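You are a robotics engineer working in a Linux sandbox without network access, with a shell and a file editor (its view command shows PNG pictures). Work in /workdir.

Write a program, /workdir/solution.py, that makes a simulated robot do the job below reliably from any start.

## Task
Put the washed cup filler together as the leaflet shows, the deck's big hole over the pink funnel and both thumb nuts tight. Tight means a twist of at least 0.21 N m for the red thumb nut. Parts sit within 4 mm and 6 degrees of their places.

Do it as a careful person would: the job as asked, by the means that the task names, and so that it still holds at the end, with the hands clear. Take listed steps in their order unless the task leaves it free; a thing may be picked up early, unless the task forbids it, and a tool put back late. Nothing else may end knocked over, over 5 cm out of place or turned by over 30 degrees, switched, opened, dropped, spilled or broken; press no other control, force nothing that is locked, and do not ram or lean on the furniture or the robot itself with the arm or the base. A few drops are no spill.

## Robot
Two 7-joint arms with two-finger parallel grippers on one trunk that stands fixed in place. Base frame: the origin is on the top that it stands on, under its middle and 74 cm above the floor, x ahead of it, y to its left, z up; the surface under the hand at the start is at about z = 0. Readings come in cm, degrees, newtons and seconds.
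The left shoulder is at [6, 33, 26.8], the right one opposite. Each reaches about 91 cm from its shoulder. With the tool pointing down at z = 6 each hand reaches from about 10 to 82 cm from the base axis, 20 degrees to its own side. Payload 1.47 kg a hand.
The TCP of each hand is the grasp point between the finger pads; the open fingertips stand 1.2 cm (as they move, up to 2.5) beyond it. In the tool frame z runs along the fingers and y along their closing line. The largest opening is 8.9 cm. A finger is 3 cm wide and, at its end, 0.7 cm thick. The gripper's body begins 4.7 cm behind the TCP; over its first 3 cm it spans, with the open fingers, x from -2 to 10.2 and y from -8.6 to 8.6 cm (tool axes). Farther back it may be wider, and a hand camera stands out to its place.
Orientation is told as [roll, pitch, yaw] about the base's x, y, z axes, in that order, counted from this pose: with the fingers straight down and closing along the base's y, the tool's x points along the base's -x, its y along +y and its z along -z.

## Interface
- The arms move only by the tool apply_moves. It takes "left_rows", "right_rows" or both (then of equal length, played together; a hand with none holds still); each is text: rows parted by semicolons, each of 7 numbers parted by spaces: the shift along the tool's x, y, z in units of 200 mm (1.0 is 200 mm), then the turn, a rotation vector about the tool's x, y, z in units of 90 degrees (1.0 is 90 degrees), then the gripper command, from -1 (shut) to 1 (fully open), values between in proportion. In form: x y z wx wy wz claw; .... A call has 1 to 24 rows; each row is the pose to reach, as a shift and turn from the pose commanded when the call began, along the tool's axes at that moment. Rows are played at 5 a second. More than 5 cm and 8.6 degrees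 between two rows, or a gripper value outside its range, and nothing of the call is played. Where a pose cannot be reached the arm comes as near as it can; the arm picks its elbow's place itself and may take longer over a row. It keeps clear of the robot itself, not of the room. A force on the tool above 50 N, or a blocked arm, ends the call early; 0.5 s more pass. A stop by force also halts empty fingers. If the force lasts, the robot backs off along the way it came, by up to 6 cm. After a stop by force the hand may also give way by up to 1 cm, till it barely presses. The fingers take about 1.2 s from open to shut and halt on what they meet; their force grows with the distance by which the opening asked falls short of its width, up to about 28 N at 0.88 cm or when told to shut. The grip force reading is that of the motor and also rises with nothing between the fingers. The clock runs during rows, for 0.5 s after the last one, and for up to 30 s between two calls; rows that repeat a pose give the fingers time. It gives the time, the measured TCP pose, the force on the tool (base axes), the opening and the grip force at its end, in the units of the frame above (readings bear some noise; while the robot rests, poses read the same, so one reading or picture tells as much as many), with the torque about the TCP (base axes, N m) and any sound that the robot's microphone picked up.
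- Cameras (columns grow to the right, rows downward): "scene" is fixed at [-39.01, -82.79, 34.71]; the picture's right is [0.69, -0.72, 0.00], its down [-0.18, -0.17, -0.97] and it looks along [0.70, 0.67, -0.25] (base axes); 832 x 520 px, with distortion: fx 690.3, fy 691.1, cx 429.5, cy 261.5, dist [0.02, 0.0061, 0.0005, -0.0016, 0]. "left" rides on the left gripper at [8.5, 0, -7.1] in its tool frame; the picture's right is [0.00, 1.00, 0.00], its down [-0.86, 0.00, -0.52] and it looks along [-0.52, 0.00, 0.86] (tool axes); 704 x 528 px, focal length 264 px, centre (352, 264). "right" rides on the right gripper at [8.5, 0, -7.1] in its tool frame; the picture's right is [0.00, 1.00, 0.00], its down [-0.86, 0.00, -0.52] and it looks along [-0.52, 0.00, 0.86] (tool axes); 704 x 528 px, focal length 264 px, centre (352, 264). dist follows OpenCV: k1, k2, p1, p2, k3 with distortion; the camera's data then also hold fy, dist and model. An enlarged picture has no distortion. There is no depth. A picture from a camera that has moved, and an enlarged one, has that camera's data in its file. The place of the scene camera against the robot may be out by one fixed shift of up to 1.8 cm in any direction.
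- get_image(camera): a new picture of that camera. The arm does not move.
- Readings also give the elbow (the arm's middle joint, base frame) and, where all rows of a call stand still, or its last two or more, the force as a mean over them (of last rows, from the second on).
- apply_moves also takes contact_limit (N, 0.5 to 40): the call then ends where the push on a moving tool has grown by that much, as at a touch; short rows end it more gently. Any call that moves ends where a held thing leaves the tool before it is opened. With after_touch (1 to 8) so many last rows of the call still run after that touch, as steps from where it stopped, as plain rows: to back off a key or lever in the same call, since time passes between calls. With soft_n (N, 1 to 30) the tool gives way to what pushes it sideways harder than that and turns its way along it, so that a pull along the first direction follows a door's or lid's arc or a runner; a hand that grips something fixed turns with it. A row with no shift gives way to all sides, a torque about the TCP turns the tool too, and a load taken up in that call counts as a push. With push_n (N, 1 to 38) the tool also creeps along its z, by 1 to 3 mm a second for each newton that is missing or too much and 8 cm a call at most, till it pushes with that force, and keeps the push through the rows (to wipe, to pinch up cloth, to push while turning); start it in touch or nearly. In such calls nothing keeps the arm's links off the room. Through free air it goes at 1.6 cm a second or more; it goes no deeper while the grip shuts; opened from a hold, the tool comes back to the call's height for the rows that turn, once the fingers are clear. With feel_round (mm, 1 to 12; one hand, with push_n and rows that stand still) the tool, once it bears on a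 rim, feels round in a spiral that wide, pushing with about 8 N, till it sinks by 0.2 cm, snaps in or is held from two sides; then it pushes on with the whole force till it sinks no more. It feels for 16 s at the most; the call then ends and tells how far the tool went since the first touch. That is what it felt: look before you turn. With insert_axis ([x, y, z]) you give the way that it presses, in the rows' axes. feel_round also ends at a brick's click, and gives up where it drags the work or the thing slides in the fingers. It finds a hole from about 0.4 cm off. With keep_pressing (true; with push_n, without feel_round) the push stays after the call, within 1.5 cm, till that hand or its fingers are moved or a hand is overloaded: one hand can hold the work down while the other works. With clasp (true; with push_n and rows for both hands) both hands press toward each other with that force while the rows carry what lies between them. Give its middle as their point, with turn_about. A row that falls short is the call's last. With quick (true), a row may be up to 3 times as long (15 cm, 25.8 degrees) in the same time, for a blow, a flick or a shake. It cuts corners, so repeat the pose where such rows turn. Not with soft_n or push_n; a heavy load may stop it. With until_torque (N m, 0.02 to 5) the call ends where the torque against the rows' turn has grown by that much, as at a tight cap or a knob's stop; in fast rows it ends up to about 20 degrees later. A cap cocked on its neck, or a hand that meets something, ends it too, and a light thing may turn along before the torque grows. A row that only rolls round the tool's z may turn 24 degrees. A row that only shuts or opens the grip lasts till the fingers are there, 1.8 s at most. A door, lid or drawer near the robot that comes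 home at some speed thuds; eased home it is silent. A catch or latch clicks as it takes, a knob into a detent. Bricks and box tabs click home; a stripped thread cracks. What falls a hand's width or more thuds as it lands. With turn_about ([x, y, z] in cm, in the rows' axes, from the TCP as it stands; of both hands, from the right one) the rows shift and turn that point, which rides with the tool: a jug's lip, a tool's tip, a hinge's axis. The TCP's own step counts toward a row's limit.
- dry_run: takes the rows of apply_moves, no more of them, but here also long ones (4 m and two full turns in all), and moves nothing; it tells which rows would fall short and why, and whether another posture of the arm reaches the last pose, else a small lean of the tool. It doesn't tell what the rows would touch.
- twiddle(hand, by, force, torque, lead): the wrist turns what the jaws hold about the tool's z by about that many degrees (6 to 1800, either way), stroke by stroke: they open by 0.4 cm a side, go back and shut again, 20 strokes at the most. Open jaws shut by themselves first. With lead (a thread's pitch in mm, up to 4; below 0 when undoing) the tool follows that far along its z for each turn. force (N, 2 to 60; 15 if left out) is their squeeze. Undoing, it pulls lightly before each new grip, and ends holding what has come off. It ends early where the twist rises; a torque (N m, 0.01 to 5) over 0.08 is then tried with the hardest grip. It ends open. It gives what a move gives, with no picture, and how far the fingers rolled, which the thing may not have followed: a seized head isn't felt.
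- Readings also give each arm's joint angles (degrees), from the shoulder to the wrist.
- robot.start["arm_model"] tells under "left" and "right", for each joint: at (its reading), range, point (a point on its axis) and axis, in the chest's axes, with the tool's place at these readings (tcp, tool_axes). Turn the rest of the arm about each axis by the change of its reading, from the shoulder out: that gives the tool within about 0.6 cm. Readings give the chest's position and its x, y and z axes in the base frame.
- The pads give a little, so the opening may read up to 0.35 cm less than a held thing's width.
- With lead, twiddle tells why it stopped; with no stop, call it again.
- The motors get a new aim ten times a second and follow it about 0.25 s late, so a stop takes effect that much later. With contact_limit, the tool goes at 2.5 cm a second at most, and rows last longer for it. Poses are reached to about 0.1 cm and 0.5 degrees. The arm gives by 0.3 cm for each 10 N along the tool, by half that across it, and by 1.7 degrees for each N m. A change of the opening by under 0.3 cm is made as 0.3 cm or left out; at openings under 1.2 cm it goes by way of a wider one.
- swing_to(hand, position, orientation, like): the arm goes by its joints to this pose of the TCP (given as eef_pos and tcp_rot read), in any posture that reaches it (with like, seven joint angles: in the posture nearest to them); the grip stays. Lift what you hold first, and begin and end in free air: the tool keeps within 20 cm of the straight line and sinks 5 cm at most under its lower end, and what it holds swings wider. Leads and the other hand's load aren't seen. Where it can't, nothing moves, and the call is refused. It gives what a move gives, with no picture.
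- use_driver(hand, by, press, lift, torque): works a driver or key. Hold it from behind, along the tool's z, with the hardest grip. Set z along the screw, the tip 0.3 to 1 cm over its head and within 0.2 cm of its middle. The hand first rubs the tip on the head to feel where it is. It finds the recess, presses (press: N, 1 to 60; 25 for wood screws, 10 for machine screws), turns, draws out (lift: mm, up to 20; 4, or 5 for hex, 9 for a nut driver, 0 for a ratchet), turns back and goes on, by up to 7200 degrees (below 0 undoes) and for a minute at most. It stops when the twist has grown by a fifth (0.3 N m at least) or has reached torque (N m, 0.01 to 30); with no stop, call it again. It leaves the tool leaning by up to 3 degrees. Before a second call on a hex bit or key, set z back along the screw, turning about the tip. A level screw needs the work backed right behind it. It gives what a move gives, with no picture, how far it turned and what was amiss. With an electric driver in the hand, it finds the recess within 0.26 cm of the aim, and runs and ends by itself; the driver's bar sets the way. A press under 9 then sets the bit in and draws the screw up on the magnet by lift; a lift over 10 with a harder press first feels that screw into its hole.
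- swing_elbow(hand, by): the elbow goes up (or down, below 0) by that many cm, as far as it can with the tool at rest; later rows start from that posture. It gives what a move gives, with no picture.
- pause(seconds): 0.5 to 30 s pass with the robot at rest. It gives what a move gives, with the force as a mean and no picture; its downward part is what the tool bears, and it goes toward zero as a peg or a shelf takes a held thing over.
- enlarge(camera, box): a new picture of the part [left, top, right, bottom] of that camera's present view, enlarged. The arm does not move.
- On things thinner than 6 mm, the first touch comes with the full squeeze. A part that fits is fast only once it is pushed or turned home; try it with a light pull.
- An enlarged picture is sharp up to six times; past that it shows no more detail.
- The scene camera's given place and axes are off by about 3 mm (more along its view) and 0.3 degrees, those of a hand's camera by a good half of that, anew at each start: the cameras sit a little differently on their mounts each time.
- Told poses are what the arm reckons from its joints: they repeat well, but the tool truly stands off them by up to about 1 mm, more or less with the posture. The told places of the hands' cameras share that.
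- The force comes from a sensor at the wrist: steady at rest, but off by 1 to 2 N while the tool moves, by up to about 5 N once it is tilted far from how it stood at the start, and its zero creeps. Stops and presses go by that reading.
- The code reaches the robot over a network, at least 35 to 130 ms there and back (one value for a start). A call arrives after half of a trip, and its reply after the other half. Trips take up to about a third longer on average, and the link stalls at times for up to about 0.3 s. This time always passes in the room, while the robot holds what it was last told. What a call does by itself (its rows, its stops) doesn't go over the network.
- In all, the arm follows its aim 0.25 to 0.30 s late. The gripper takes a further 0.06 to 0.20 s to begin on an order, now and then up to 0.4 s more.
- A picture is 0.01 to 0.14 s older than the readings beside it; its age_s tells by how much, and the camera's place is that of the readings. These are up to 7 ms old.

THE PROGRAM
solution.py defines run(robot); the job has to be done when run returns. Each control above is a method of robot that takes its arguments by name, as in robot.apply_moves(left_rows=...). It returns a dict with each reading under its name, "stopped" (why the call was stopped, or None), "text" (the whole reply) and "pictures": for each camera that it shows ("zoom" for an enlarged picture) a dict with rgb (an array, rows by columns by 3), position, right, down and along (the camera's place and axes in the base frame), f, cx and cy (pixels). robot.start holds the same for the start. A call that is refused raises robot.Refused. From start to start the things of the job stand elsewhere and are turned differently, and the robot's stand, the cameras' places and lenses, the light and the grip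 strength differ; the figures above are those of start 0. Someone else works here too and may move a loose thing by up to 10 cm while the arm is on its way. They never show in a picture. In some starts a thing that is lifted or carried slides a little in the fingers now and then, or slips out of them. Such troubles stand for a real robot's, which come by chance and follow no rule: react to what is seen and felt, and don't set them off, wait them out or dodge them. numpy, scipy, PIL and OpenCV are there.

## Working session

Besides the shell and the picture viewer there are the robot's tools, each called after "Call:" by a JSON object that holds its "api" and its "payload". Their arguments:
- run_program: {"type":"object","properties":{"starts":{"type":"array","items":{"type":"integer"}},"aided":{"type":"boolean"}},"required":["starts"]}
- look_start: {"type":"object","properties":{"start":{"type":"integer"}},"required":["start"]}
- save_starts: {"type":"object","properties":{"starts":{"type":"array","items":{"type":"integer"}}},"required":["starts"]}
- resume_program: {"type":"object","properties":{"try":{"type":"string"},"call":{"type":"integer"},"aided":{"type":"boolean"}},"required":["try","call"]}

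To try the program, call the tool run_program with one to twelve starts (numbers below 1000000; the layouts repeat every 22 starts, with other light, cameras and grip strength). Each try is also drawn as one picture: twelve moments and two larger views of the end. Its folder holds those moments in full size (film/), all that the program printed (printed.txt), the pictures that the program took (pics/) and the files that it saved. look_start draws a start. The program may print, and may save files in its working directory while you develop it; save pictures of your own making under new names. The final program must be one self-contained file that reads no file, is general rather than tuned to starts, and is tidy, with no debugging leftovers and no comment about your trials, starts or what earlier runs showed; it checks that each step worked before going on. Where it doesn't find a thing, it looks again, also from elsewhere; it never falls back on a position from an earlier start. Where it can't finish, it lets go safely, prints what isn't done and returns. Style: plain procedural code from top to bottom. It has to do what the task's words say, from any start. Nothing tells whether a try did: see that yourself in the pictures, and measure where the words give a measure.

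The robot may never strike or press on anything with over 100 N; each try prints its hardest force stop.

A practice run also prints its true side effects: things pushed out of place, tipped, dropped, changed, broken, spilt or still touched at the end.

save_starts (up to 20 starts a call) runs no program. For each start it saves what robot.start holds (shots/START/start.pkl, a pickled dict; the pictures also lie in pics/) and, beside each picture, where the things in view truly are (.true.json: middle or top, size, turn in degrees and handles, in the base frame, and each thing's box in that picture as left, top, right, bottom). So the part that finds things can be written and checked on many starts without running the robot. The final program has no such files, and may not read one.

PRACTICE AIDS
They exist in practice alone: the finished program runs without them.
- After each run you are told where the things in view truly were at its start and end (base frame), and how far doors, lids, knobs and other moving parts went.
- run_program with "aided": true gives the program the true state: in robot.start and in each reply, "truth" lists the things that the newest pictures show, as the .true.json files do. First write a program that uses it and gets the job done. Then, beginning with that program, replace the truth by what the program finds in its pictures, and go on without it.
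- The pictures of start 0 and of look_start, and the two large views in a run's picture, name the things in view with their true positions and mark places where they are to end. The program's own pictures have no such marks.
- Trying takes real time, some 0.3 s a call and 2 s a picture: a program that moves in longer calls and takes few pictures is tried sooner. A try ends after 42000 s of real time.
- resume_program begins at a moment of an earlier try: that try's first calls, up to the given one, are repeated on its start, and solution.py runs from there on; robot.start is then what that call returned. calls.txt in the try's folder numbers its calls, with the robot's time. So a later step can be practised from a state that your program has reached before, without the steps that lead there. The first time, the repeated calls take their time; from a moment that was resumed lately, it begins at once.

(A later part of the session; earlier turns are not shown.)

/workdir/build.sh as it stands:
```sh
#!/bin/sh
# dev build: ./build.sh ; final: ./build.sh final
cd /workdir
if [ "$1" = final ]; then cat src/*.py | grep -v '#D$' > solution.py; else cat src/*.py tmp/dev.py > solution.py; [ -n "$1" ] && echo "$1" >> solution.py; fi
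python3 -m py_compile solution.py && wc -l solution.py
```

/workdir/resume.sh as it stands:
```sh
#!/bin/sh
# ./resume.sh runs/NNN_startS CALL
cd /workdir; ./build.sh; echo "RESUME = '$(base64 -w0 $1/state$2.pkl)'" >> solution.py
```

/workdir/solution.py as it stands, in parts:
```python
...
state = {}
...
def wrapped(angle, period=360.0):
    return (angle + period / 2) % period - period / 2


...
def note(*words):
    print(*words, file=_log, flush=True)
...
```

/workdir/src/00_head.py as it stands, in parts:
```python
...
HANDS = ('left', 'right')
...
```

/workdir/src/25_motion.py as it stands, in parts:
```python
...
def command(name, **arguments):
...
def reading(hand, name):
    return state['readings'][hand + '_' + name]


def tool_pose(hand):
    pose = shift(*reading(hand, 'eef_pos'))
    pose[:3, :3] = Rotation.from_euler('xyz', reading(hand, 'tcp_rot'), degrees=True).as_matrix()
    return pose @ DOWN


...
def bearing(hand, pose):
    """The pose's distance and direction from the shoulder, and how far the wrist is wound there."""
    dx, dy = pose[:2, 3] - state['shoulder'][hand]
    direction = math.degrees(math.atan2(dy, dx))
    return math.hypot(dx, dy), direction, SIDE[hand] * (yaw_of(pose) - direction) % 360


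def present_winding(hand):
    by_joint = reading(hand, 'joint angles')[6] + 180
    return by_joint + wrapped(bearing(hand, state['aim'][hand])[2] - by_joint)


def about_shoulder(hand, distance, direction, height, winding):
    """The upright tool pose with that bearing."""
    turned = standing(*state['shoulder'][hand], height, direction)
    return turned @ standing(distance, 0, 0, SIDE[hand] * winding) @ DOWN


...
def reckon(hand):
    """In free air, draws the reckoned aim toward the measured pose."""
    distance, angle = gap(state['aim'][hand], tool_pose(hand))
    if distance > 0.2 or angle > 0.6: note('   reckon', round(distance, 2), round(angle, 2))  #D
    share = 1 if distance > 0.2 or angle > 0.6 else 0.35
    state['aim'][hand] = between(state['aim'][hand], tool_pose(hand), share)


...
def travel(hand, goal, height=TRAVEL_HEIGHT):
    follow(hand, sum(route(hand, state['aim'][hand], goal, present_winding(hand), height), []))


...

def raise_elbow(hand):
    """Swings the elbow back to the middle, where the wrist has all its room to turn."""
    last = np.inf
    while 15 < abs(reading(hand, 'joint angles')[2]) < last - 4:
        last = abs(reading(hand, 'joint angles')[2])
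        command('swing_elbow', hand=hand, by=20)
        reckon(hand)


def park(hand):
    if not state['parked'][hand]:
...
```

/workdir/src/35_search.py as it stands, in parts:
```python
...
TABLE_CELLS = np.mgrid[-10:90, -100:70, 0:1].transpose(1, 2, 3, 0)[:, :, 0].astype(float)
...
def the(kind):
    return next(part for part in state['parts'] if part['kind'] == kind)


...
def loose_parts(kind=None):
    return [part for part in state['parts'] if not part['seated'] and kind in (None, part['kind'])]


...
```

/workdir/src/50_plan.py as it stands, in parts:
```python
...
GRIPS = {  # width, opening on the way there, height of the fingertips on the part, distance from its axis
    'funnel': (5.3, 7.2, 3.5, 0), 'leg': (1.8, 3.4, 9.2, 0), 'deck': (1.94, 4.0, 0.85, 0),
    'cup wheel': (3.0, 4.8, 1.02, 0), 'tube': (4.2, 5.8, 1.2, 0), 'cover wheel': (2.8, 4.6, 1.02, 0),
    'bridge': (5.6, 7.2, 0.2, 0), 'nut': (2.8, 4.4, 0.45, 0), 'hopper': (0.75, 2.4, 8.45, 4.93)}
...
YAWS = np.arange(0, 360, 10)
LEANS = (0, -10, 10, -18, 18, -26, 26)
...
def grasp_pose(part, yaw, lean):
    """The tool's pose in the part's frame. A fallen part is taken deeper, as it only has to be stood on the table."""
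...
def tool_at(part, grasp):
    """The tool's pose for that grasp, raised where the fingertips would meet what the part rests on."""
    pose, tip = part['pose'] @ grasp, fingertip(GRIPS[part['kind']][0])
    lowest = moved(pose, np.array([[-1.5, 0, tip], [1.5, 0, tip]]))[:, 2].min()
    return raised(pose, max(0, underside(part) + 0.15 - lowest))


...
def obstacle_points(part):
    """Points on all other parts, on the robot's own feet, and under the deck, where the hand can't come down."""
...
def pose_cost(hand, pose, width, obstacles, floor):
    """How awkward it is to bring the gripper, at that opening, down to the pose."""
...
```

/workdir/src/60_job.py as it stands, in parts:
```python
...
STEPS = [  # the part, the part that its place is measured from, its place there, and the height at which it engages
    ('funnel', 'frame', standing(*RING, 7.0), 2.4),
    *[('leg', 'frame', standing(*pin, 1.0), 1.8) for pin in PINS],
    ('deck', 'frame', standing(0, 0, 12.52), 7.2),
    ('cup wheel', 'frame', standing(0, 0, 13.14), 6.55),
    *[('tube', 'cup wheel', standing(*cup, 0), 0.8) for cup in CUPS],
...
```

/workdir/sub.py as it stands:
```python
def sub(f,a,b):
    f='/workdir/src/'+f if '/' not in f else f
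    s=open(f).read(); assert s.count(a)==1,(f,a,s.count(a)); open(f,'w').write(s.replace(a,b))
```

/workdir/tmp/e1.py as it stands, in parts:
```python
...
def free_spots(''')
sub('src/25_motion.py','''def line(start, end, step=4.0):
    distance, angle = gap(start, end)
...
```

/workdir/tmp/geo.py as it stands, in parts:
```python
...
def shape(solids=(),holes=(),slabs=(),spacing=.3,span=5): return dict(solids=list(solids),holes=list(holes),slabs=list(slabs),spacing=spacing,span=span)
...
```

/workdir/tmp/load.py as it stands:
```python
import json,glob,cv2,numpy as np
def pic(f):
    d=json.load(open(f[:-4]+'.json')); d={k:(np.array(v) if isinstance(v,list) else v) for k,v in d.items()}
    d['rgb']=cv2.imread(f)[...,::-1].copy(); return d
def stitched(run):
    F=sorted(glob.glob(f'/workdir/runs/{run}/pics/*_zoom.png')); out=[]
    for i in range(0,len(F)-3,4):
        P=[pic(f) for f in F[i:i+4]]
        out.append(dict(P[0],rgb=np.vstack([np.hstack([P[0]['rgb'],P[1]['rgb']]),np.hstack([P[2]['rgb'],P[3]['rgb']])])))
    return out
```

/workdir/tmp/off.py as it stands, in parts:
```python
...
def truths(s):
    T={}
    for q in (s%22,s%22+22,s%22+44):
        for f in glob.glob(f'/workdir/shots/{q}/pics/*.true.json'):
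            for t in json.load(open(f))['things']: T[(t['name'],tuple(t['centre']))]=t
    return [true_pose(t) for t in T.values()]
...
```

```bash
cd /workdir; python3 - <<'E'
import pickle,numpy as np
s=pickle.load(open('shots/0/start.pkl','rb'))
m=s['arm_model']['left']; print(m['range']); print(m['at']); print(np.round(m['point'],1)); print(np.round(m['axis'],2))
E
grep -h "^grasp" runs/02[2-5]*/log.txt runs/018*/log.txt | awk '{v=$NF; if(v<0)v=-v; if(v>35) printf "%s ", $NF}'; grep -n "dry run" runs/025_start5/log.txt | cut -c1-260 | sed -n '1,3p;25,30p'
```

```text
[[-175.0, 175.0], [-116.0, 118.0], [-175.0, 175.0], [-3.0, 181.0], [-175.0, 175.0], [-95.0, 178.0], [-175.0, 175.0]]
[32.49, -7.99, 8.16, 108.85, 1.18, 79.05, -139.63]
[[ 6.  33.   0. ]
 [ 6.  33.   0. ]
 [ 2.6 35.2 29. ]
 [ 6.5 31.8 29.7]
 [33.2  9.  30.8]
 [33.2  9.  30.8]
 [38.9  4.  21.2]]
[[ 0.    0.   -1.  ]
 [ 0.54  0.84  0.  ]
 [ 0.12 -0.07 -0.99]
 [ 0.65  0.76  0.02]
 [-0.75  0.64  0.19]
 [ 0.65  0.76 -0.  ]
 [ 0.    0.    1.  ]]
50.1 40.9 -42.8 93.6 126.9 148.3 20:   dry run: [[41.0, -8.0, 118.0], [41.0, -8.0, 118.0], [49.0, -70.0, 110.0], [49.0, -70.0, 110.0]] 11 left hand would fall short: row 11 (row 11: the arm would meet the other arm; short by 13.3 cm and 0.0 degrees; another posture of the arm reaches the last
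182:   dry run: [[51.0, -83.0, 63.0], [51.0, -83.0, 63.0], [40.0, -63.0, 204.0], [40.0, -63.0, 204.0]] 12 left hand would fall short: row 3, 4, 5, 6, 7, 8, 9, 10, 11, 12 (row 3: joint 7 at its end (1 is at the shoulder); short by 4.8 cm and 52.0 degrees; anoth
183:   dry run: [[51.0, -83.0, 63.0], [51.0, -83.0, 63.0]] 6 left hand would fall short: row 3, 4, 5, 6 (row 3: joint 7 at its end (1 is at the shoulder); short by 4.8 cm and 52.0 degrees; no clear posture reaches the las
205:   dry run: [[17.0, 70.0, 280.0], [17.0, 70.0, 280.0], [35.0, 58.0, 108.0], [35.0, 58.0, 108.0]] 12 right hand would fall short: row 10, 11, 12 (row 10: the arm would meet the robot's body; short by 1.3 cm and 99.0 degrees; another posture of the arm reach
301:   dry run: [[50.0, -83.0, 223.0], [50.0, -83.0, 223.0], [56.0, -65.0, 274.0], [56.0, -65.0, 274.0]] 10 left hand would fall short: row 3, 4, 5, 6, 7 (row 3: the arm would meet the other arm; short by 3.8 cm and 12.0 degrees; another posture of the arm rea
302:   dry run: [[50.0, -83.0, 223.0], [50.0, -83.0, 223.0]] 5 left hand would fall short: row 3, 4, 5 (row 3: the arm would meet the other arm; short by 3.8 cm and 12.0 degrees; another posture of the arm reaches the last 
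303:   dry run: [[50.0, -83.0, 223.0], [50.0, -83.0, 223.0], [56.0, -65.0, 284.0], [56.0, -65.0, 284.0]] 11 left hand would fall short: row 3, 4, 5, 6, 7 (row 3: the arm would meet the other arm; short by 3.5 cm and 12.0 degrees; another posture of the arm rea
304:   dry run: [[50.0, -83.0, 223.0], [50.0, -83.0, 223.0]] 5 left hand would fall short: row 3, 4, 5 (row 3: the arm would meet the other arm; short by 3.5 cm and 12.0 degrees; no clear posture reaches the last pose from 
305:   dry run: [[50.0, -83.0, 253.0], [50.0, -83.0, 253.0], [56.0, -65.0, 274.0], [56.0, -65.0, 274.0]] 11 left hand would fall short: row 3, 4, 5, 6, 7, 8 (row 3: the arm would meet the other arm; short by 1.0 cm and 5.0 degrees; another posture of the arm r
```

```bash
cd /workdir; cat > tmp/e6.py <<'E'
import sys; sys.path.insert(0,'/workdir')
from sub import sub
sub('src/25_motion.py','''        command('swing_elbow', hand=hand, by=20)
        reckon(hand)
''','''        command('swing_elbow', hand=hand, by=20)
        reckon(hand)
    if abs(reading(hand, 'joint angles')[2]) > 45:
        untwist(hand)
''')
sub('src/25_motion.py','''def raise_elbow(hand):''','''def untwist(hand):
    """Turns the first and third joints back against each other, at a pose where the upper arm stands upright."""
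    direction = bearing(hand, state['aim'][hand])[1]
    travel(hand, about_shoulder(hand, 45, np.clip(direction, -45, 45), 40, np.clip(present_winding(hand), 90, 270)), 30)
    first, _, third, fourth, _, sixth, seventh = reading(hand, 'joint angles')
    command('swing_to', hand=hand, position=reading(hand, 'eef_pos'), orientation=reading(hand, 'tcp_rot'),
            like=[wrapped(first + third), 0, 0, fourth, 0, sixth, seventh])
    note('   untwisted', third, reading(hand, 'joint angles'), state['readings']['stopped'])  #D
    state['aim'][hand] = tool_pose(hand)


def raise_elbow(hand):''')
E
python3 tmp/e6.py; ./resume.sh runs/025_start5 537; echo "STOP_AT=12" >> solution.py
```

```text
1695 solution.py
```

Call:
{"api": "resume_program", "payload": {"try": "025_start5", "call": 537}}

```text
start 5: the program ran to its end; ended at 803 s after 101 calls; force stops 0; side effects: none; picture: runs/026_start5/film.png
truly, at the start (base frame, cm): filler frame middle [29.4, -13.0, 9.9], turned -90.0 degrees; filler funnel middle [46.2, 27.7, 2.6], turned -84.0 degrees; filler leg middle [15.9, 22.8, 7.2], turned -85.0 degrees; filler leg middle [20.3, 23.2, 7.2], turned -85.0 degrees; filler leg middle [24.7, 23.5, 7.2], turned -85.0 degrees; filler deck middle [24.3, 8.5, 1.3], turned -50.0 degrees; cup wheel middle [42.7, 8.5, 1.1], turned -81.0 degrees; portion tube middle [12.7, -17.4, 1.4], turned -98.0 degrees; portion tube middle [20.4, -29.9, 1.4], turned -106.0 degrees; portion tube middle [20.6, -40.2, 1.4], turned -62.0 degrees; portion tube middle [27.7, -27.0, 1.4], turned -90.0 degrees; portion tube middle [27.3, -35.6, 1.4], turned -89.0 degrees; portion tube middle [27.2, -41.8, 1.4], turned -86.0 degrees; cover wheel middle [41.0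, -32.6, 1.0], turned -65.0 degrees; hopper bridge middle [17.5, -50.8, 0.5], turned -71.0 degrees; filler hopper middle [40.1, -49.7, 4.9], turned -97.0 degrees
truly, at the end (base frame, cm): filler frame middle [29.4, -13.0, 9.9], turned -90.0 degrees; filler funnel middle [22.5, -13.0, 9.6], turned -154.0 degrees; filler leg middle [24.7, -7.6, 7.0], turned -16.0 degrees; filler leg middle [34.0, -13.0, 7.0], turned -105.0 degrees; filler deck middle [27.8, -13.0, 13.8], turned -91.0 degrees; cup wheel middle [27.7, -13.0, 14.2], turned -91.0 degrees; portion tube middle [30.3, -17.5, 14.6], turned 162.0 degrees; portion tube middle [22.5, -12.9, 14.6], turned -53.0 degrees; portion tube middle [25.2, -8.4, 14.6], turned -93.0 degrees; portion tube middle [30.4, -8.5, 14.6], turned -101.0 degrees; portion tube middle [25.1, -17.3, 14.6], turned -102.0 degrees; portion tube middle [32.9, -13.1, 14.6], turned -23.0 degrees; cover wheel middle [41.0, -32.6, 1.0], turned -65.0 degrees; hopper bridge middle [17.5, -50.8, 0.5], turned -71.0 degrees; filler hopper middle [40.1, -49.7, 4.9], turned -97.0 degrees; red thumb nut middle [31.7, 23.3, 0.8], turned 104.0 degrees
Step 12: the left arm did not get where it was sent (out of reach).
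```

```bash
cd /workdir; grep -v "likely" runs/026_start5/log.txt | cut -c1-230 | head -60
```

```text
== 11 tube time 710 calls 537
   untwisted 122.7 [44.9, -4.2, 0.2, 93.3, -0.1, 90.8, -11.8] None
   dry run: [[50.0, -83.0, 223.0], [50.0, -83.0, 223.0], [56.0, -65.0, 274.0], [56.0, -65.0, 274.0]] 11 left hand would fall short: row 4, 5, 6, 7, 8 (row 4: the arm would meet the other arm; short by 2.7 cm and 2.0 degrees; anoth
   dry run: [[50.0, -83.0, 223.0], [50.0, -83.0, 223.0]] 6 left hand would fall short: row 4, 5, 6 (row 4: the arm would meet the other arm; short by 2.7 cm and 2.0 degrees; another posture of the arm reaches the last p
   dry run: [[50.0, -83.0, 223.0], [50.0, -83.0, 223.0], [56.0, -65.0, 284.0], [56.0, -65.0, 284.0]] 12 left hand would fall short: row 4, 5, 6, 7, 8 (row 4: the arm would meet the other arm; short by 2.6 cm and 1.0 degrees; anoth
   dry run: [[50.0, -83.0, 223.0], [50.0, -83.0, 223.0]] 6 left hand would fall short: row 4, 5, 6 (row 4: the arm would meet the other arm; short by 2.6 cm and 1.0 degrees; no clear posture reaches the last pose from h
   dry run: [[50.0, -83.0, 253.0], [50.0, -83.0, 253.0], [56.0, -65.0, 274.0], [56.0, -65.0, 274.0]] 11 left hand would fall short: row 4, 5, 6, 7 (row 4: the arm would meet the other arm; short by 2.9 cm and 4.0 degrees; another 
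   dry run: [[50.0, -83.0, 253.0], [50.0, -83.0, 253.0]] 6 left hand would fall short: row 4, 5, 6 (row 4: the arm would meet the other arm; short by 2.9 cm and 4.0 degrees; no clear posture reaches the last pose from h
   dry run: [[50.0, -83.0, 73.0], [50.0, -83.0, 73.0], [56.0, -65.0, 94.0], [56.0, -65.0, 94.0]] 11 left hand would fall short: row 4, 5, 6, 7, 8, 9 (row 4: the arm would meet the other arm; short by 8.0 cm and 30.0 degrees; anoth
   dry run: [[50.0, -83.0, 73.0], [50.0, -83.0, 73.0]] 6 left hand would fall short: row 4, 5, 6 (row 4: the arm would meet the other arm; short by 8.0 cm and 30.0 degrees; no clear posture reaches the last pose from 
   dry run: [[50.0, -83.0, 223.0], [50.0, -83.0, 223.0], [56.0, -65.0, 284.0], [56.0, -65.0, 284.0]] 12 left hand would fall short: row 4, 5, 6, 7, 8 (row 4: the arm would meet the other arm; short by 2.7 cm and 2.0 degrees; anoth
   dry run: [[50.0, -83.0, 223.0], [50.0, -83.0, 223.0]] 6 left hand would fall short: row 4, 5, 6 (row 4: the arm would meet the other arm; short by 2.7 cm and 2.0 degrees; another posture of the arm reaches the last p
   dry run: [[51.0, -83.0, 53.0], [51.0, -83.0, 53.0], [56.0, -65.0, 104.0], [56.0, -65.0, 104.0]] 11 left hand would fall short: row 4, 5, 6, 7 (row 4: the arm would meet the other arm; short by 1.9 cm and 8.0 degrees; another po
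   dry run: [[51.0, -83.0, 53.0], [51.0, -83.0, 53.0]] 6 left hand would fall short: row 4, 5, 6 (row 4: the arm would meet the other arm; short by 1.9 cm and 8.0 degrees; another posture of the arm reaches the last p
   dry run: [[50.0, -83.0, 63.0], [50.0, -83.0, 63.0], [56.0, -65.0, 104.0], [56.0, -65.0, 104.0]] 11 left hand would fall short: row 4, 5, 6, 7, 9, 10, 11 (row 4: the arm would meet the other arm; short by 2.0 cm and 8.0 degrees;
   dry run: [[50.0, -83.0, 63.0], [50.0, -83.0, 63.0]] 6 left hand would fall short: row 4, 5, 6 (row 4: the arm would meet the other arm; short by 2.0 cm and 8.0 degrees; another posture of the arm reaches the last p
   dry run: [[50.0, -82.0, 142.0], [50.0, -82.0, 142.0], [56.0, -65.0, 284.0], [56.0, -65.0, 284.0]] 12 left hand would fall short: row 4, 5, 6, 7 (row 4: the arm would meet the other arm; short by 0.6 cm and 1.0 degrees; another 
   dry run: [[50.0, -82.0, 142.0], [50.0, -82.0, 142.0]] 6 left hand would fall short: row 4, 5, 6 (row 4: the arm would meet the other arm; short by 0.6 cm and 1.0 degrees; another posture of the arm reaches the last p
grasp left cost 15.2 lean 26 pick [ 50. -83. 193.] 154 put [ 56. -65. 274.] 154 yaw 210 j3 0.2
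   reckon 0.21 0.14
[v0]   before grasp [ 12.68 -17.21   0.  ] moved [0.25 0.  ] fit 0.99
   width 4.2 26.7 [-0.6, -0.3, 1.2]
   way 4 7 10 13 16 16 17 17 18 18 19 19 19 19 19 21 21 22 22 22 22 22 22
   stopped: out of reach [-0.6, -0.5, 0.0] [14.33, -16.83, 21.13]
TROUBLE the left arm did not get where it was sent (out of reach)
   way 17 17 17 15 15 13 10 7 5
[v1]   in hand [ 0.   -0.02  0.13] [-0.3 -0.  -0.1] fit 0.98 4.16
   stopped: stopped in row 12 (left hand): the force on the tool changed by as much as was asked; the commanded  [0.0, 0.0, 0.9] [12.33, -16.41, 4.07]
   set down [ 12.67 -17.27  -0.08] 0.8 [0.0, 0.0, 0.9]
== 11 tube time 747 calls 574
   dry run: [[50.0, -83.0, 223.0], [50.0, -83.0, 223.0], [56.0, -65.0, 274.0], [56.0, -65.0, 274.0]] 9 left hand would fall short: row 1, 2, 3, 4, 5, 6, 7, 8, 9 (row 1: the arm would meet the other arm; short by 0.1 cm and 5.0 deg
   dry run: [[50.0, -83.0, 223.0], [50.0, -83.0, 223.0]] 4 left hand would fall short: row 1, 2, 3, 4 (row 1: the arm would meet the other arm; short by 0.1 cm and 5.0 degrees; another posture of the arm reaches the las
   dry run: [[50.0, -83.0, 223.0], [50.0, -83.0, 223.0], [56.0, -65.0, 284.0], [56.0, -65.0, 284.0]] 11 left hand would fall short: row 2, 3, 4, 5, 6, 7, 8, 9, 10, 11 (row 2: the arm would meet the other arm; short by 0.2 cm and 1
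   dry run: [[50.0, -83.0, 223.0], [50.0, -83.0, 223.0]] 5 left hand would fall short: row 2, 3, 4, 5 (row 2: the arm would meet the other arm; short by 0.2 cm and 12.0 degrees; no clear posture reaches the last pose fr
   dry run: [[50.0, -83.0, 253.0], [50.0, -83.0, 253.0], [56.0, -65.0, 274.0], [56.0, -65.0, 274.0]] 11 left hand would fall short: row 2, 3, 4, 5, 6, 7, 8, 9, 10, 11 (row 2: the arm would meet the other arm; short by 0.1 cm and 5
   dry run: [[50.0, -83.0, 253.0], [50.0, -83.0, 253.0]] 6 left hand would fall short: row 2, 3, 4, 5, 6 (row 2: the arm would meet the other arm; short by 0.1 cm and 5.0 degrees; no clear posture reaches the last pose 
   dry run: [[50.0, -83.0, 73.0], [50.0, -83.0, 73.0], [56.0, -65.0, 94.0], [56.0, -65.0, 94.0]] 12 left hand would fall short: row 3, 4, 5, 6, 7, 8, 9, 10 (row 3: the arm would meet the other arm; short by 0.1 cm and 15.0 degrees
   dry run: [[50.0, -83.0, 73.0], [50.0, -83.0, 73.0]] 7 left hand would fall short: row 3, 4, 5, 6, 7 (row 3: the arm would meet the other arm; short by 0.1 cm and 15.0 degrees; no clear posture reaches the last pose
   dry run: [[50.0, -83.0, 223.0], [50.0, -83.0, 223.0], [56.0, -65.0, 284.0], [56.0, -65.0, 284.0]] 11 left hand would fall short: row 2, 3, 4, 5, 6, 7, 8, 9, 10, 11 (row 2: the arm would meet the other arm; short by 0.1 cm and 7
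   dry run: [[50.0, -83.0, 223.0], [50.0, -83.0, 223.0]] 5 left hand would fall short: row 2, 3, 4, 5 (row 2: the arm would meet the other arm; short by 0.1 cm and 7.0 degrees; another posture of the arm reaches the las
   dry run: [[51.0, -83.0, 63.0], [51.0, -83.0, 63.0], [56.0, -65.0, 104.0], [56.0, -65.0, 104.0]] 12 left hand would fall short: row 3, 4, 5, 6, 7, 8, 9, 10 (row 3: the arm would meet the other arm; short by 0.1 cm and 15.0 degre
   dry run: [[51.0, -83.0, 63.0], [51.0, -83.0, 63.0]] 7 left hand would fall short: row 3, 4, 5, 6, 7 (row 3: the arm would meet the other arm; short by 0.1 cm and 15.0 degrees; no clear posture reaches the last pose
   dry run: [[50.0, -83.0, 63.0], [50.0, -83.0, 63.0], [56.0, -65.0, 104.0], [56.0, -65.0, 104.0]] 12 left hand would fall short: row 3, 4, 5, 6, 7, 8, 9, 10 (row 3: the arm would meet the other arm; short by 0.1 cm and 19.0 degre
   dry run: [[50.0, -83.0, 63.0], [50.0, -83.0, 63.0]] 7 left hand would fall short: row 3, 4, 5, 6, 7 (row 3: the arm would meet the other arm; short by 0.1 cm and 19.0 degrees; another posture of the arm reaches the
   dry run: [[17.0, 69.0, 99.0], [17.0, 69.0, 99.0], [29.0, 32.0, 193.0], [29.0, 32.0, 193.0]] 12 right hand would fall short: row 4, 5, 6, 7, 8, 9 (row 4: joint 2, 7 at its end (1 is at the shoulder); short by 1.4 cm and 34.0 deg
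   dry run: [[17.0, 69.0, 99.0], [17.0, 69.0, 99.0]] 6 right hand would fall short: row 4, 5, 6 (row 4: joint 2, 7 at its end (1 is at the shoulder); short by 1.4 cm and 34.0 degrees; another posture of the arm reac
   dry run: [[50.0, -82.0, 142.0], [50.0, -82.0, 142.0], [56.0, -65.0, 284.0], [56.0, -65.0, 284.0]] 12 left hand would fall short: row 4, 5, 6, 7, 8, 9, 10, 11, 12 (row 4: the arm would meet the other arm; short by 5.2 cm and 9.0
   dry run: [[50.0, -82.0, 142.0], [50.0, -82.0, 142.0]] 6 left hand would fall short: row 4, 5, 6 (row 4: the arm would meet the other arm; short by 5.2 cm and 9.0 degrees; another posture of the arm reaches the last p
   dry run: [[51.0, -83.0, 103.0], [51.0, -83.0, 103.0], [56.0, -65.0, 104.0], [56.0, -65.0, 104.0]] 11 left hand would fall short: row 4, 5, 6, 7, 8, 9, 10, 11 (row 4: the arm would meet the robot's body; short by 6.5 cm and 65.0
   dry run: [[51.0, -83.0, 103.0], [51.0, -83.0, 103.0]] 6 left hand would fall short: row 4, 5, 6 (row 4: the arm would meet the robot's body; short by 6.5 cm and 65.0 degrees; no clear posture reaches the last pose fr
   dry run: [[51.0, -82.0, 232.0], [51.0, -82.0, 232.0], [56.0, -65.0, 104.0], [56.0, -65.0, 104.0]] 12 left hand would fall short: row 4, 5, 6, 7, 8, 9, 10, 11, 12 (row 4: the arm would meet the other arm; short by 4.5 cm and 4.0
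   dry run: [[51.0, -82.0, 232.0], [51.0, -82.0, 232.0]] 6 left hand would fall short: row 4, 5, 6 (row 4: the arm would meet the other arm; short by 4.5 cm and 4.0 degrees; no clear posture reaches the last pose from h
   dry run: [[50.0, -83.0, 253.0], [50.0, -83.0, 253.0], [56.0, -65.0, 284.0], [56.0, -65.0, 284.0]] 12 left hand would fall short: row 4, 5, 6, 7, 8, 9 (row 4: the arm would meet the other arm; short by 5.3 cm and 3.0 degrees; an
   dry run: [[50.0, -83.0, 253.0], [50.0, -83.0, 253.0]] 6 left hand would fall short: row 4, 5, 6 (row 4: the arm would meet the other arm; short by 5.3 cm and 3.0 degrees; no clear posture reaches the last pose from h
   dry run: [[51.0, -82.0, 52.0], [51.0, -82.0, 52.0], [56.0, -65.0, 284.0], [56.0, -65.0, 284.0]] 12 left hand would fall short: row 3, 4, 5, 6, 7, 8, 9, 10, 11, 12 (row 3: joint 7 at its end (1 is at the shoulder); short by 2.7 
   dry run: [[51.0, -82.0, 52.0], [51.0, -82.0, 52.0]] 6 left hand would fall short: row 3, 4, 5, 6 (row 3: joint 7 at its end (1 is at the shoulder); short by 2.7 cm and 32.0 degrees; no clear posture reaches the las
   dry run: [[17.0, 70.0, 90.0], [17.0, 70.0, 90.0], [30.0, 32.0, 193.0], [30.0, 32.0, 193.0]] 12 right hand would fall short: row 4, 5, 6, 7, 8, 9 (row 4: the arm would meet the robot's body; short by 2.6 cm and 61.0 degrees; ano
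   dry run: [[17.0, 70.0, 90.0], [17.0, 70.0, 90.0]] 6 right hand would fall short: row 4, 5, 6 (row 4: the arm would meet the robot's body; short by 2.6 cm and 61.0 degrees; another posture of the arm reaches the l
grasp right cost 22.0 lean -18 pick [ 17.  69. 129.] 162 put [ 29.  32. 193.] 162 yaw 200 j3 -8.2
[v2]   before grasp [ 12.65 -17.29   0.  ] moved [0.01 0.  ] fit 0.92
```

```bash
cd /workdir; ls shots; cat > tmp/t7.py <<'E'
exec(open('/workdir/tmp/off.py').read())
for f in ('25_motion','50_plan','60_job'): exec(open(f'/workdir/src/{f}.py').read())
state.update(shoulder={'left':np.array([6,33.]),'right':np.array([6,-33.])},harmless=np.ones(TABLE_CELLS.shape[:2],bool))
def pick(part):
    ob=obstacle_points(part); k=part['kind']
    c=[(pose_cost(h,tool_at(part,grasp_pose(part,y,l)),GRIPS[k][1],ob,0)+abs(l)/10,h[0],l,int(bearing(h,tool_at(part,grasp_pose(part,y,l)))[2])) for h in HANDS for l in LEANS for y in (YAWS if k!='bridge' else (0,180))]
    c.sort(); return '%.1f%s%d w%d'%c[0], c[0][0]
for s in range(12):
    state['parts']=[dict(kind=k,pose=p,seated=k=='frame',tried=[]) for k,p in truths(s)]
    if not state['parts']: continue
    loose=loose_parts(); now=[pick(p) for p in loose]
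    for k,b,pl,_ in STEPS[:6]: state['parts'].append(dict(kind=k,pose=the('frame')['pose']@pl,seated=True))
    state['parts']=[p for p in state['parts'] if p['seated'] or p['kind'] not in('funnel','leg','deck','cup wheel')]
    print('layout',s,'frame',the('frame')['pose'][:2,3],len(loose))
    for p,a in zip(loose,now):
        b=pick(p) if p['kind'] not in('funnel','leg','deck','cup wheel') else a
        if max(a[1],b[1])>5: print('    ',p['kind'],p['pose'][:2,3],a[0],'->',b[0])
E
time python3 tmp/t7.py
```

```text
0
1
10
11
2
22
23
24
25
26
27
28
29
3
30
31
32
33
4
44
45
46
47
48
49
5
50
51
6
7
8
9
layout 0 frame [ 27.8 -13. ] 19
     tube [ 17.3 -31.9] 5.7r-26 w191 -> 5.7r-26 w191
     tube [ 12.8 -24.7] 3.6r-26 w207 -> 5.3r-18 w151
     tube [ 17.2 -31.9] 5.7r-26 w182 -> 5.7r-26 w182
layout 1 frame [ 32.8 -13. ] 18
layout 2 frame [ 27.8 -13. ] 19
     tube [ 14.6 -25.4] 5.9r-26 w197 -> 7.6r-18 w216
     tube [ 14.7 -25.4] 5.9r-26 w206 -> 7.5r-18 w216
layout 3 frame [ 32.8 -18. ] 21
     tube [ 18.3 -39. ] 5.2r-18 w172 -> 5.2r-18 w172
     tube [ 18.4 -39. ] 5.1r-18 w172 -> 5.1r-18 w172
layout 4 frame [ 29.  -12.7] 18
     tube [ 15.5 -25. ] 5.7r-26 w213 -> 6.9r-18 w213
     tube [ 15.4 -25. ] 5.8r-26 w213 -> 7.0r-18 w213
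layout 5 frame [ 27.8 -13. ] 17
layout 6 frame [ 27.8 -33. ] 19
     tube [ 12.2 -44. ] 5.5r-18 w196 -> 5.5r-18 w196
     bridge [ 26.3 -71.6] 40.0r0 w121 -> 40.0r0 w121
     tube [ 12.2 -43.9] 5.6r-26 w205 -> 5.6r-26 w205
layout 7 frame [ 27.8 -33. ] 20
layout 8 frame [ 32.8 -18. ] 16
layout 9 frame [ 27.8 -13. ] 15
layout 10 frame [ 32.8 -13. ] 15
layout 11 frame [ 29.2 -12.9] 18
real	2m29.741s
user	2m28.005s
sys	0m1.405s
```

```bash
cd /workdir; ./build.sh; cat > tmp/bs.sh <<'E'
#!/bin/sh
# per-try digest
for d in /workdir/runs/$1_start*; do echo "#### $d  $(grep '^==' $d/log.txt | tail -1)"; 
grep "^grasp" $d/log.txt | awk '{printf "%s%s ", substr($2,1,1), $4} END {print ""}'
grep "TROUBLE\|felt round\|untwisted\|heard\|stray.*False" $d/log.txt | grep -v "fit 0.[0-4]" | sed 's/\[v[0-9]*\]\(\[v[0-9]*\]\)*\(\[v[0-9]*\]\)/..\2/' | cut -c1-130 | head -${2:-14}; done
E
chmod +x tmp/bs.sh
```

```text
1695 solution.py
```

Call:
{"api": "run_program", "payload": {"starts": [2,23,28,32,9,11]}}

```text
start 2: the program ran to its end; ended at 1002 s after 510 calls; force stops 0; side effects: none; picture: runs/027_start2/film.png
truly, at the start (base frame, cm): filler frame middle [29.4, -13.0, 9.9], turned -90.0 degrees; filler funnel middle [47.6, 24.3, 2.6], turned -80.0 degrees; filler leg middle [14.0, 23.9, 7.2], turned -99.0 degrees; filler leg middle [18.3, 23.2, 7.2], turned -99.0 degrees; filler leg middle [22.7, 22.6, 7.2], turned -99.0 degrees; filler deck middle [24.3, 8.5, 1.3], turned -50.0 degrees; cup wheel middle [43.0, 9.0, 1.1], turned -78.0 degrees; portion tube middle [13.0, -14.3, 1.4], turned -117.0 degrees; portion tube middle [14.6, -25.4, 1.4], turned -107.0 degrees; portion tube middle [18.7, -41.8, 1.4], turned -58.0 degrees; portion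 tube middle [22.5, -28.1, 1.4], turned -103.0 degrees; portion tube middle [26.8, -35.8, 1.4], turned -87.0 degrees; portion tube middle [26.0, -42.0, 1.4], turned -84.0 degrees; cover wheel middle [41.0, -32.6, 1.0], turned -65.0 degrees; hopper bridge middle [21.5, -51.5, 0.5], turned -78.0 degrees; filler hopper middle [44.3, -49.8, 4.9], turned -101.0 degrees
truly, at the end (base frame, cm): filler frame middle [29.4, -13.0, 9.9], turned -90.0 degrees; filler funnel middle [22.6, -13.1, 9.6], turned -140.0 degrees; filler leg middle [24.7, -18.4, 7.0], turned -119.0 degrees; filler leg middle [24.7, -7.7, 7.0], turned -59.0 degrees; filler leg middle [34.0, -13.0, 7.0], turned 121.0 degrees; filler deck middle [27.8, -13.0, 13.8], turned -90.0 degrees; cup wheel middle [27.9, -13.0, 14.2], turned -150.0 degrees; portion tube middle [30.4, -8.5, 14.6], turned -24.0 degrees; portion tube middle [25.3, -17.6, 14.6], turned -148.0 degrees; portion tube middle [22.6, -13.1, 14.6], turned 34.0 degrees; portion tube middle [25.2, -8.6, 14.6], turned -84.0 degrees; portion tube middle [33.0, -13.0, 14.6], turned -146.0 degrees; portion tube middle [30.5, -17.6, 14.6], turned -15.0 degrees; cover wheel middle [27.8, -13.0, 16.3], turned -30.0 degrees; hopper bridge middle [32.9, -13.0, 18.0], turned -90.0 degrees; filler hopper middle [32.9, -12.9, 21.2], turned -41.0 degrees
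Step 12: the hand did not get down to the tube.
Step 12: the right arm did not get where it was sent (out of reach).
Step 12: the right arm did not get where it was sent (out of reach).
Step 12: the right arm did not get where it was sent (out of reach).
Step 12: the right arm did not get where it was sent (out of reach).

start 23: the program ran to its end; ended at 854 s after 699 calls; force stops 0; side effects: none; picture: runs/027_start23/film.png
truly, at the start (base frame, cm): filler frame middle [34.4, -13.0, 9.9], turned -90.0 degrees; filler funnel middle [49.1, 25.0, 2.6], turned -60.0 degrees; filler leg middle [20.7, 26.2, 7.2], turned -94.0 degrees; filler leg middle [25.1, 25.9, 7.2], turned -94.0 degrees; filler leg middle [29.5, 25.6, 7.2], turned -94.0 degrees; filler deck middle [19.1, 8.2, 1.3], turned -26.0 degrees; cup wheel middle [48.0, 9.1, 1.1], turned -81.0 degrees; portion tube middle [23.6, -26.9, 1.4], turned -94.0 degrees; portion tube middle [12.6, -21.3, 1.4], turned -90.0 degrees; portion tube middle [20.3, -41.5, 1.4], turned -100.0 degrees; portion tube middle [30.8, -25.5, 1.4], turned -91.0 degrees; portion tube middle [26.6, -37.2, 1.4], turned -100.0 degrees; portion tube middle [32.7, -41.8, 1.4], turned -90.0 degrees; cover wheel middle [46.0, -32.6, 1.0], turned -65.0 degrees; hopper bridge middle [29.7, -49.2, 0.5], turned -91.0 degrees; filler hopper middle [43.8, -49.1, 4.9], turned -90.0 degrees
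truly, at the end (base frame, cm): filler frame middle [34.4, -13.0, 9.9], turned -90.0 degrees; filler funnel middle [27.7, -13.0, 9.6], turned -120.0 degrees; filler leg middle [29.8, -18.3, 7.0], turned -134.0 degrees; filler leg middle [29.8, -7.5, 7.0], turned -175.0 degrees; filler leg middle [39.0, -12.8, 7.0], turned 126.0 degrees; filler deck middle [32.8, -13.0, 14.0], turned -87.0 degrees; cup wheel middle [32.7, -13.0, 14.4], turned -87.0 degrees; portion tube middle [23.6, -26.9, 1.4], turned -94.0 degrees; portion tube middle [12.6, -21.3, 1.4], turned -90.0 degrees; portion tube middle [20.3, -41.5, 1.4], turned -100.0 degrees; portion tube middle [35.1, -8.4, 15.0], turned -99.0 degrees; portion tube middle [29.8, -8.6, 15.1], turned -104.0 degrees; portion tube middle [37.9, -12.8, 14.7], turned -7.0 degrees; cover wheel middle [46.0, -32.6, 1.0], turned -65.0 degrees; hopper bridge middle [29.7, -49.2, 0.5], turned -91.0 degrees; filler hopper middle [43.8, -49.1, 4.9], turned -90.0 degrees
Step 9: the tube does not sit in its place.
Step 9: the tube does not sit in its place.
Step 9: the tube does not sit in its place.
Step 9: the tube does not sit in its place.
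Step 9: the tube does not sit in its place.
Step 9: the tube does not sit in its place.
Step 9: the tube does not sit in its place.
Step 9: the tube does not sit in its place.
Not done. Still to be fitted: tube, tube, tube, tube, cover wheel, bridge, nut, nut, hopper.

start 28: the program ran to its end; ended at 930 s after 463 calls; force stops 0; side effects: none; picture: runs/027_start28/film.png
truly, at the start (base frame, cm): filler frame middle [29.4, -33.0, 9.9], turned -90.0 degrees; filler funnel middle [48.8, 4.7, 2.6], turned -70.0 degrees; filler leg middle [13.5, 7.1, 7.2], turned -110.0 degrees; filler leg middle [17.6, 5.6, 7.2], turned -110.0 degrees; filler leg middle [21.8, 4.1, 7.2], turned -110.0 degrees; filler deck middle [21.9, -11.6, 1.3], turned -46.0 degrees; cup wheel middle [43.0, -11.0, 1.1], turned -78.0 degrees; portion tube middle [12.2, -43.9, 1.4], turned -68.0 degrees; portion tube middle [20.6, -49.8, 1.4], turned -72.0 degrees; portion tube middle [14.3, -62.4, 1.4], turned -98.0 degrees; portion tube middle [27.2, -48.0, 1.4], turned -87.0 degrees; portion tube middle [27.7, -54.4, 1.4], turned -90.0 degrees; portion tube middle [26.8, -64.6, 1.4], turned -93.0 degrees; cover wheel middle [41.0, -52.6, 1.0], turned -65.0 degrees; hopper bridge middle [26.3, -71.6, 0.5], turned -94.0 degrees; filler hopper middle [42.4, -69.6, 4.9], turned -98.0 degrees
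truly, at the end (base frame, cm): filler frame middle [29.5, -32.9, 9.9], turned -89.0 degrees; filler funnel middle [22.7, -33.0, 9.6], turned -109.0 degrees; filler leg middle [24.8, -38.4, 7.0], turned 150.0 degrees; filler leg middle [24.7, -27.6, 7.0], turned -31.0 degrees; filler leg middle [34.1, -32.8, 7.0], turned -130.0 degrees; filler deck middle [27.9, -32.9, 13.8], turned -89.0 degrees; cup wheel middle [28.0, -32.9, 14.2], turned -90.0 degrees; portion tube middle [30.6, -37.4, 14.6], turned 15.0 degrees; portion tube middle [25.4, -37.4, 14.6], turned -44.0 degrees; portion tube middle [25.3, -28.4, 14.6], turned 14.0 degrees; portion tube middle [22.8, -33.0, 14.6], turned -17.0 degrees; portion tube middle [30.5, -28.4, 14.6], turned -60.0 degrees; portion tube middle [33.2, -32.9, 14.6], turned 0.0 degrees; cover wheel middle [28.0, -32.9, 16.3], turned -29.0 degrees; hopper bridge middle [33.1, -32.9, 18.0], turned -90.0 degrees; filler hopper middle [33.1, -32.9, 21.2], turned -48.0 degrees
Step 5: the deck is no longer where it was seen.

start 32: the program ran to its end; ended at 887 s after 430 calls; force stops 0; side effects: none; picture: runs/027_start32/film.png
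truly, at the start (base frame, cm): filler frame middle [34.4, -13.0, 9.9], turned -90.0 degrees; filler funnel middle [60.6, 18.3, 2.6], turned -73.0 degrees; filler leg middle [21.2, 24.5, 7.2], turned -97.0 degrees; filler leg middle [25.6, 24.0, 7.2], turned -97.0 degrees; filler leg middle [29.9, 23.5, 7.2], turned -97.0 degrees; filler deck middle [18.6, 8.1, 1.3], turned -36.0 degrees; cup wheel middle [47.0, 9.0, 1.1], turned -83.0 degrees; portion tube middle [20.2, -27.7, 1.4], turned -114.0 degrees; portion tube middle [17.5, -34.5, 1.4], turned -80.0 degrees; portion tube middle [28.9, -26.0, 1.4], turned -85.0 degrees; portion tube middle [30.1, -34.3, 1.4], turned -95.0 degrees; portion tube middle [29.4, -41.2, 1.4], turned -81.0 degrees; cover wheel middle [46.0, -32.6, 1.0], turned -65.0 degrees; hopper bridge middle [26.2, -50.5, 0.5], turned -71.0 degrees; filler hopper middle [46.2, -50.3, 4.9], turned -97.0 degrees; red thumb nut middle [33.6, 16.1, 0.8], turned 102.0 degrees
truly, at the end (base frame, cm): filler frame middle [34.4, -13.0, 9.9], turned -90.0 degrees; filler funnel middle [27.6, -13.0, 9.6], turned -123.0 degrees; filler leg middle [29.7, -18.3, 7.0], turned -136.0 degrees; filler leg middle [29.7, -7.7, 7.0], turned -177.0 degrees; filler leg middle [39.0, -13.0, 7.0], turned 124.0 degrees; filler deck middle [32.8, -13.0, 13.8], turned -90.0 degrees; cup wheel middle [32.8, -13.0, 14.2], turned -90.0 degrees; portion tube middle [27.6, -12.9, 14.6], turned -84.0 degrees; portion tube middle [35.4, -17.5, 14.6], turned -53.0 degrees; portion tube middle [30.2, -17.5, 14.6], turned 85.0 degrees; portion tube middle [30.3, -8.5, 14.6], turned -47.0 degrees; portion tube middle [35.5, -8.6, 14.6], turned -65.0 degrees; portion tube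 middle [37.9, -13.0, 14.6], turned 8.0 degrees; cover wheel middle [32.7, -13.0, 16.3], turned -31.0 degrees; hopper bridge middle [38.0, -13.0, 18.0], turned -90.0 degrees; filler hopper middle [38.0, -12.8, 21.2], turned -36.0 degrees

start 9: the program ran to its end; ended at 973 s after 478 calls; force stops 0; side effects: none; picture: runs/027_start9/film.png
truly, at the start (base frame, cm): filler frame middle [29.4, -13.0, 9.9], turned -90.0 degrees; filler funnel middle [47.4, 23.7, 2.6], turned -70.0 degrees; filler leg middle [19.7, 24.9, 7.2], turned -83.0 degrees; filler leg middle [24.0, 25.5, 7.2], turned -83.0 degrees; filler leg middle [28.4, 26.0, 7.2], turned -83.0 degrees; filler deck middle [20.7, 8.6, 1.3], turned -28.0 degrees; cup wheel middle [43.0, 9.0, 1.1], turned -78.0 degrees; portion tube middle [11.2, -22.5, 1.4], turned -105.0 degrees; portion tube middle [19.1, -30.6, 1.4], turned -104.0 degrees; portion tube middle [26.6, -27.8, 1.4], turned -100.0 degrees; portion tube middle [25.4, -34.7, 1.4], turned -90.0 degrees; portion tube middle [27.3, -42.6, 1.4], turned -89.0 degrees; cover wheel middle [41.0, -32.6, 1.0], turned -65.0 degrees; hopper bridge middle [22.7, -52.5, 0.5], turned -89.0 degrees; filler hopper middle [45.3, -50.2, 4.9], turned -82.0 degrees; red thumb nut middle [39.1, 21.5, 0.8], turned 95.0 degrees
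truly, at the end (base frame, cm): filler frame middle [29.4, -13.0, 9.9], turned -90.0 degrees; filler funnel middle [22.6, -13.0, 9.6], turned -131.0 degrees; filler leg middle [24.8, -18.4, 7.0], turned -124.0 degrees; filler leg middle [24.8, -7.6, 7.0], turned -23.0 degrees; filler leg middle [34.1, -13.0, 7.0], turned 127.0 degrees; filler deck middle [27.8, -13.0, 13.8], turned -90.0 degrees; cup wheel middle [27.9, -13.0, 14.2], turned -150.0 degrees; portion tube middle [25.2, -17.5, 14.6], turned -59.0 degrees; portion tube middle [22.8, -13.0, 14.6], turned -53.0 degrees; portion tube middle [25.3, -8.5, 14.6], turned -33.0 degrees; portion tube middle [33.0, -13.1, 14.6], turned -9.0 degrees; portion tube middle [30.5, -8.6, 14.6], turned -38.0 degrees; portion tube middle [30.5, -17.6, 14.6], turned -51.0 degrees; cover wheel middle [27.9, -12.9, 16.3], turned -30.0 degrees; hopper bridge middle [33.1, -13.0, 18.0], turned -90.0 degrees; filler hopper middle [33.1, -12.9, 21.2], turned -22.0 degrees
Step 9: the fingers missed the tube.

start 11: the program ran to its end; ended at 917 s after 484 calls; force stops 0; side effects: none; picture: runs/027_start11/film.png
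truly, at the start (base frame, cm): filler frame middle [30.8, -12.9, 9.9], turned -90.0 degrees; filler funnel middle [46.6, 22.9, 2.6], turned -91.0 degrees; filler leg middle [19.8, 25.9, 7.2], turned -89.0 degrees; filler leg middle [24.2, 26.0, 7.2], turned -89.0 degrees; filler deck middle [24.3, 8.5, 1.3], turned -50.0 degrees; cup wheel middle [43.0, 9.0, 1.1], turned -78.0 degrees; portion tube middle [15.6, -19.6, 1.4], turned -98.0 degrees; portion tube middle [18.2, -31.5, 1.4], turned -86.0 degrees; portion tube middle [13.2, -44.1, 1.4], turned -119.0 degrees; portion tube middle [25.6, -28.3, 1.4], turned -99.0 degrees; portion tube middle [27.4, -34.6, 1.4], turned -88.0 degrees; portion tube middle [23.7, -41.9, 1.4], turned -88.0 degrees; cover wheel middle [41.0, -32.6, 1.0], turned -65.0 degrees; hopper bridge middle [30.5, -51.0, 0.5], turned -100.0 degrees; filler hopper middle [47.1, -49.8, 4.9], turned -81.0 degrees; red thumb nut middle [31.5, 24.6, 0.8], turned 99.0 degrees
truly, at the end (base frame, cm): filler frame middle [30.8, -12.9, 9.9], turned -90.0 degrees; filler funnel middle [24.0, -13.0, 9.6], turned -152.0 degrees; filler leg middle [26.2, -18.3, 7.0], turned -149.0 degrees; filler leg middle [26.1, -7.6, 7.0], turned -60.0 degrees; filler leg middle [35.4, -12.9, 7.0], turned 122.0 degrees; filler deck middle [29.2, -12.9, 13.8], turned -89.0 degrees; cup wheel middle [29.3, -13.0, 14.2], turned -90.0 degrees; portion tube middle [24.1, -13.0, 14.6], turned -149.0 degrees; portion tube middle [31.8, -17.5, 14.6], turned -66.0 degrees; portion tube middle [26.7, -17.5, 14.6], turned 0.0 degrees; portion tube middle [31.8, -8.5, 14.6], turned -115.0 degrees; portion tube middle [34.4, -12.9, 14.6], turned -17.0 degrees; portion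 tube middle [26.7, -8.5, 14.6], turned -56.0 degrees; cover wheel middle [29.3, -12.9, 16.3], turned -30.0 degrees; hopper bridge middle [34.4, -12.8, 18.0], turned -90.0 degrees; filler hopper middle [34.5, -12.7, 21.2], turned -22.0 degrees
```

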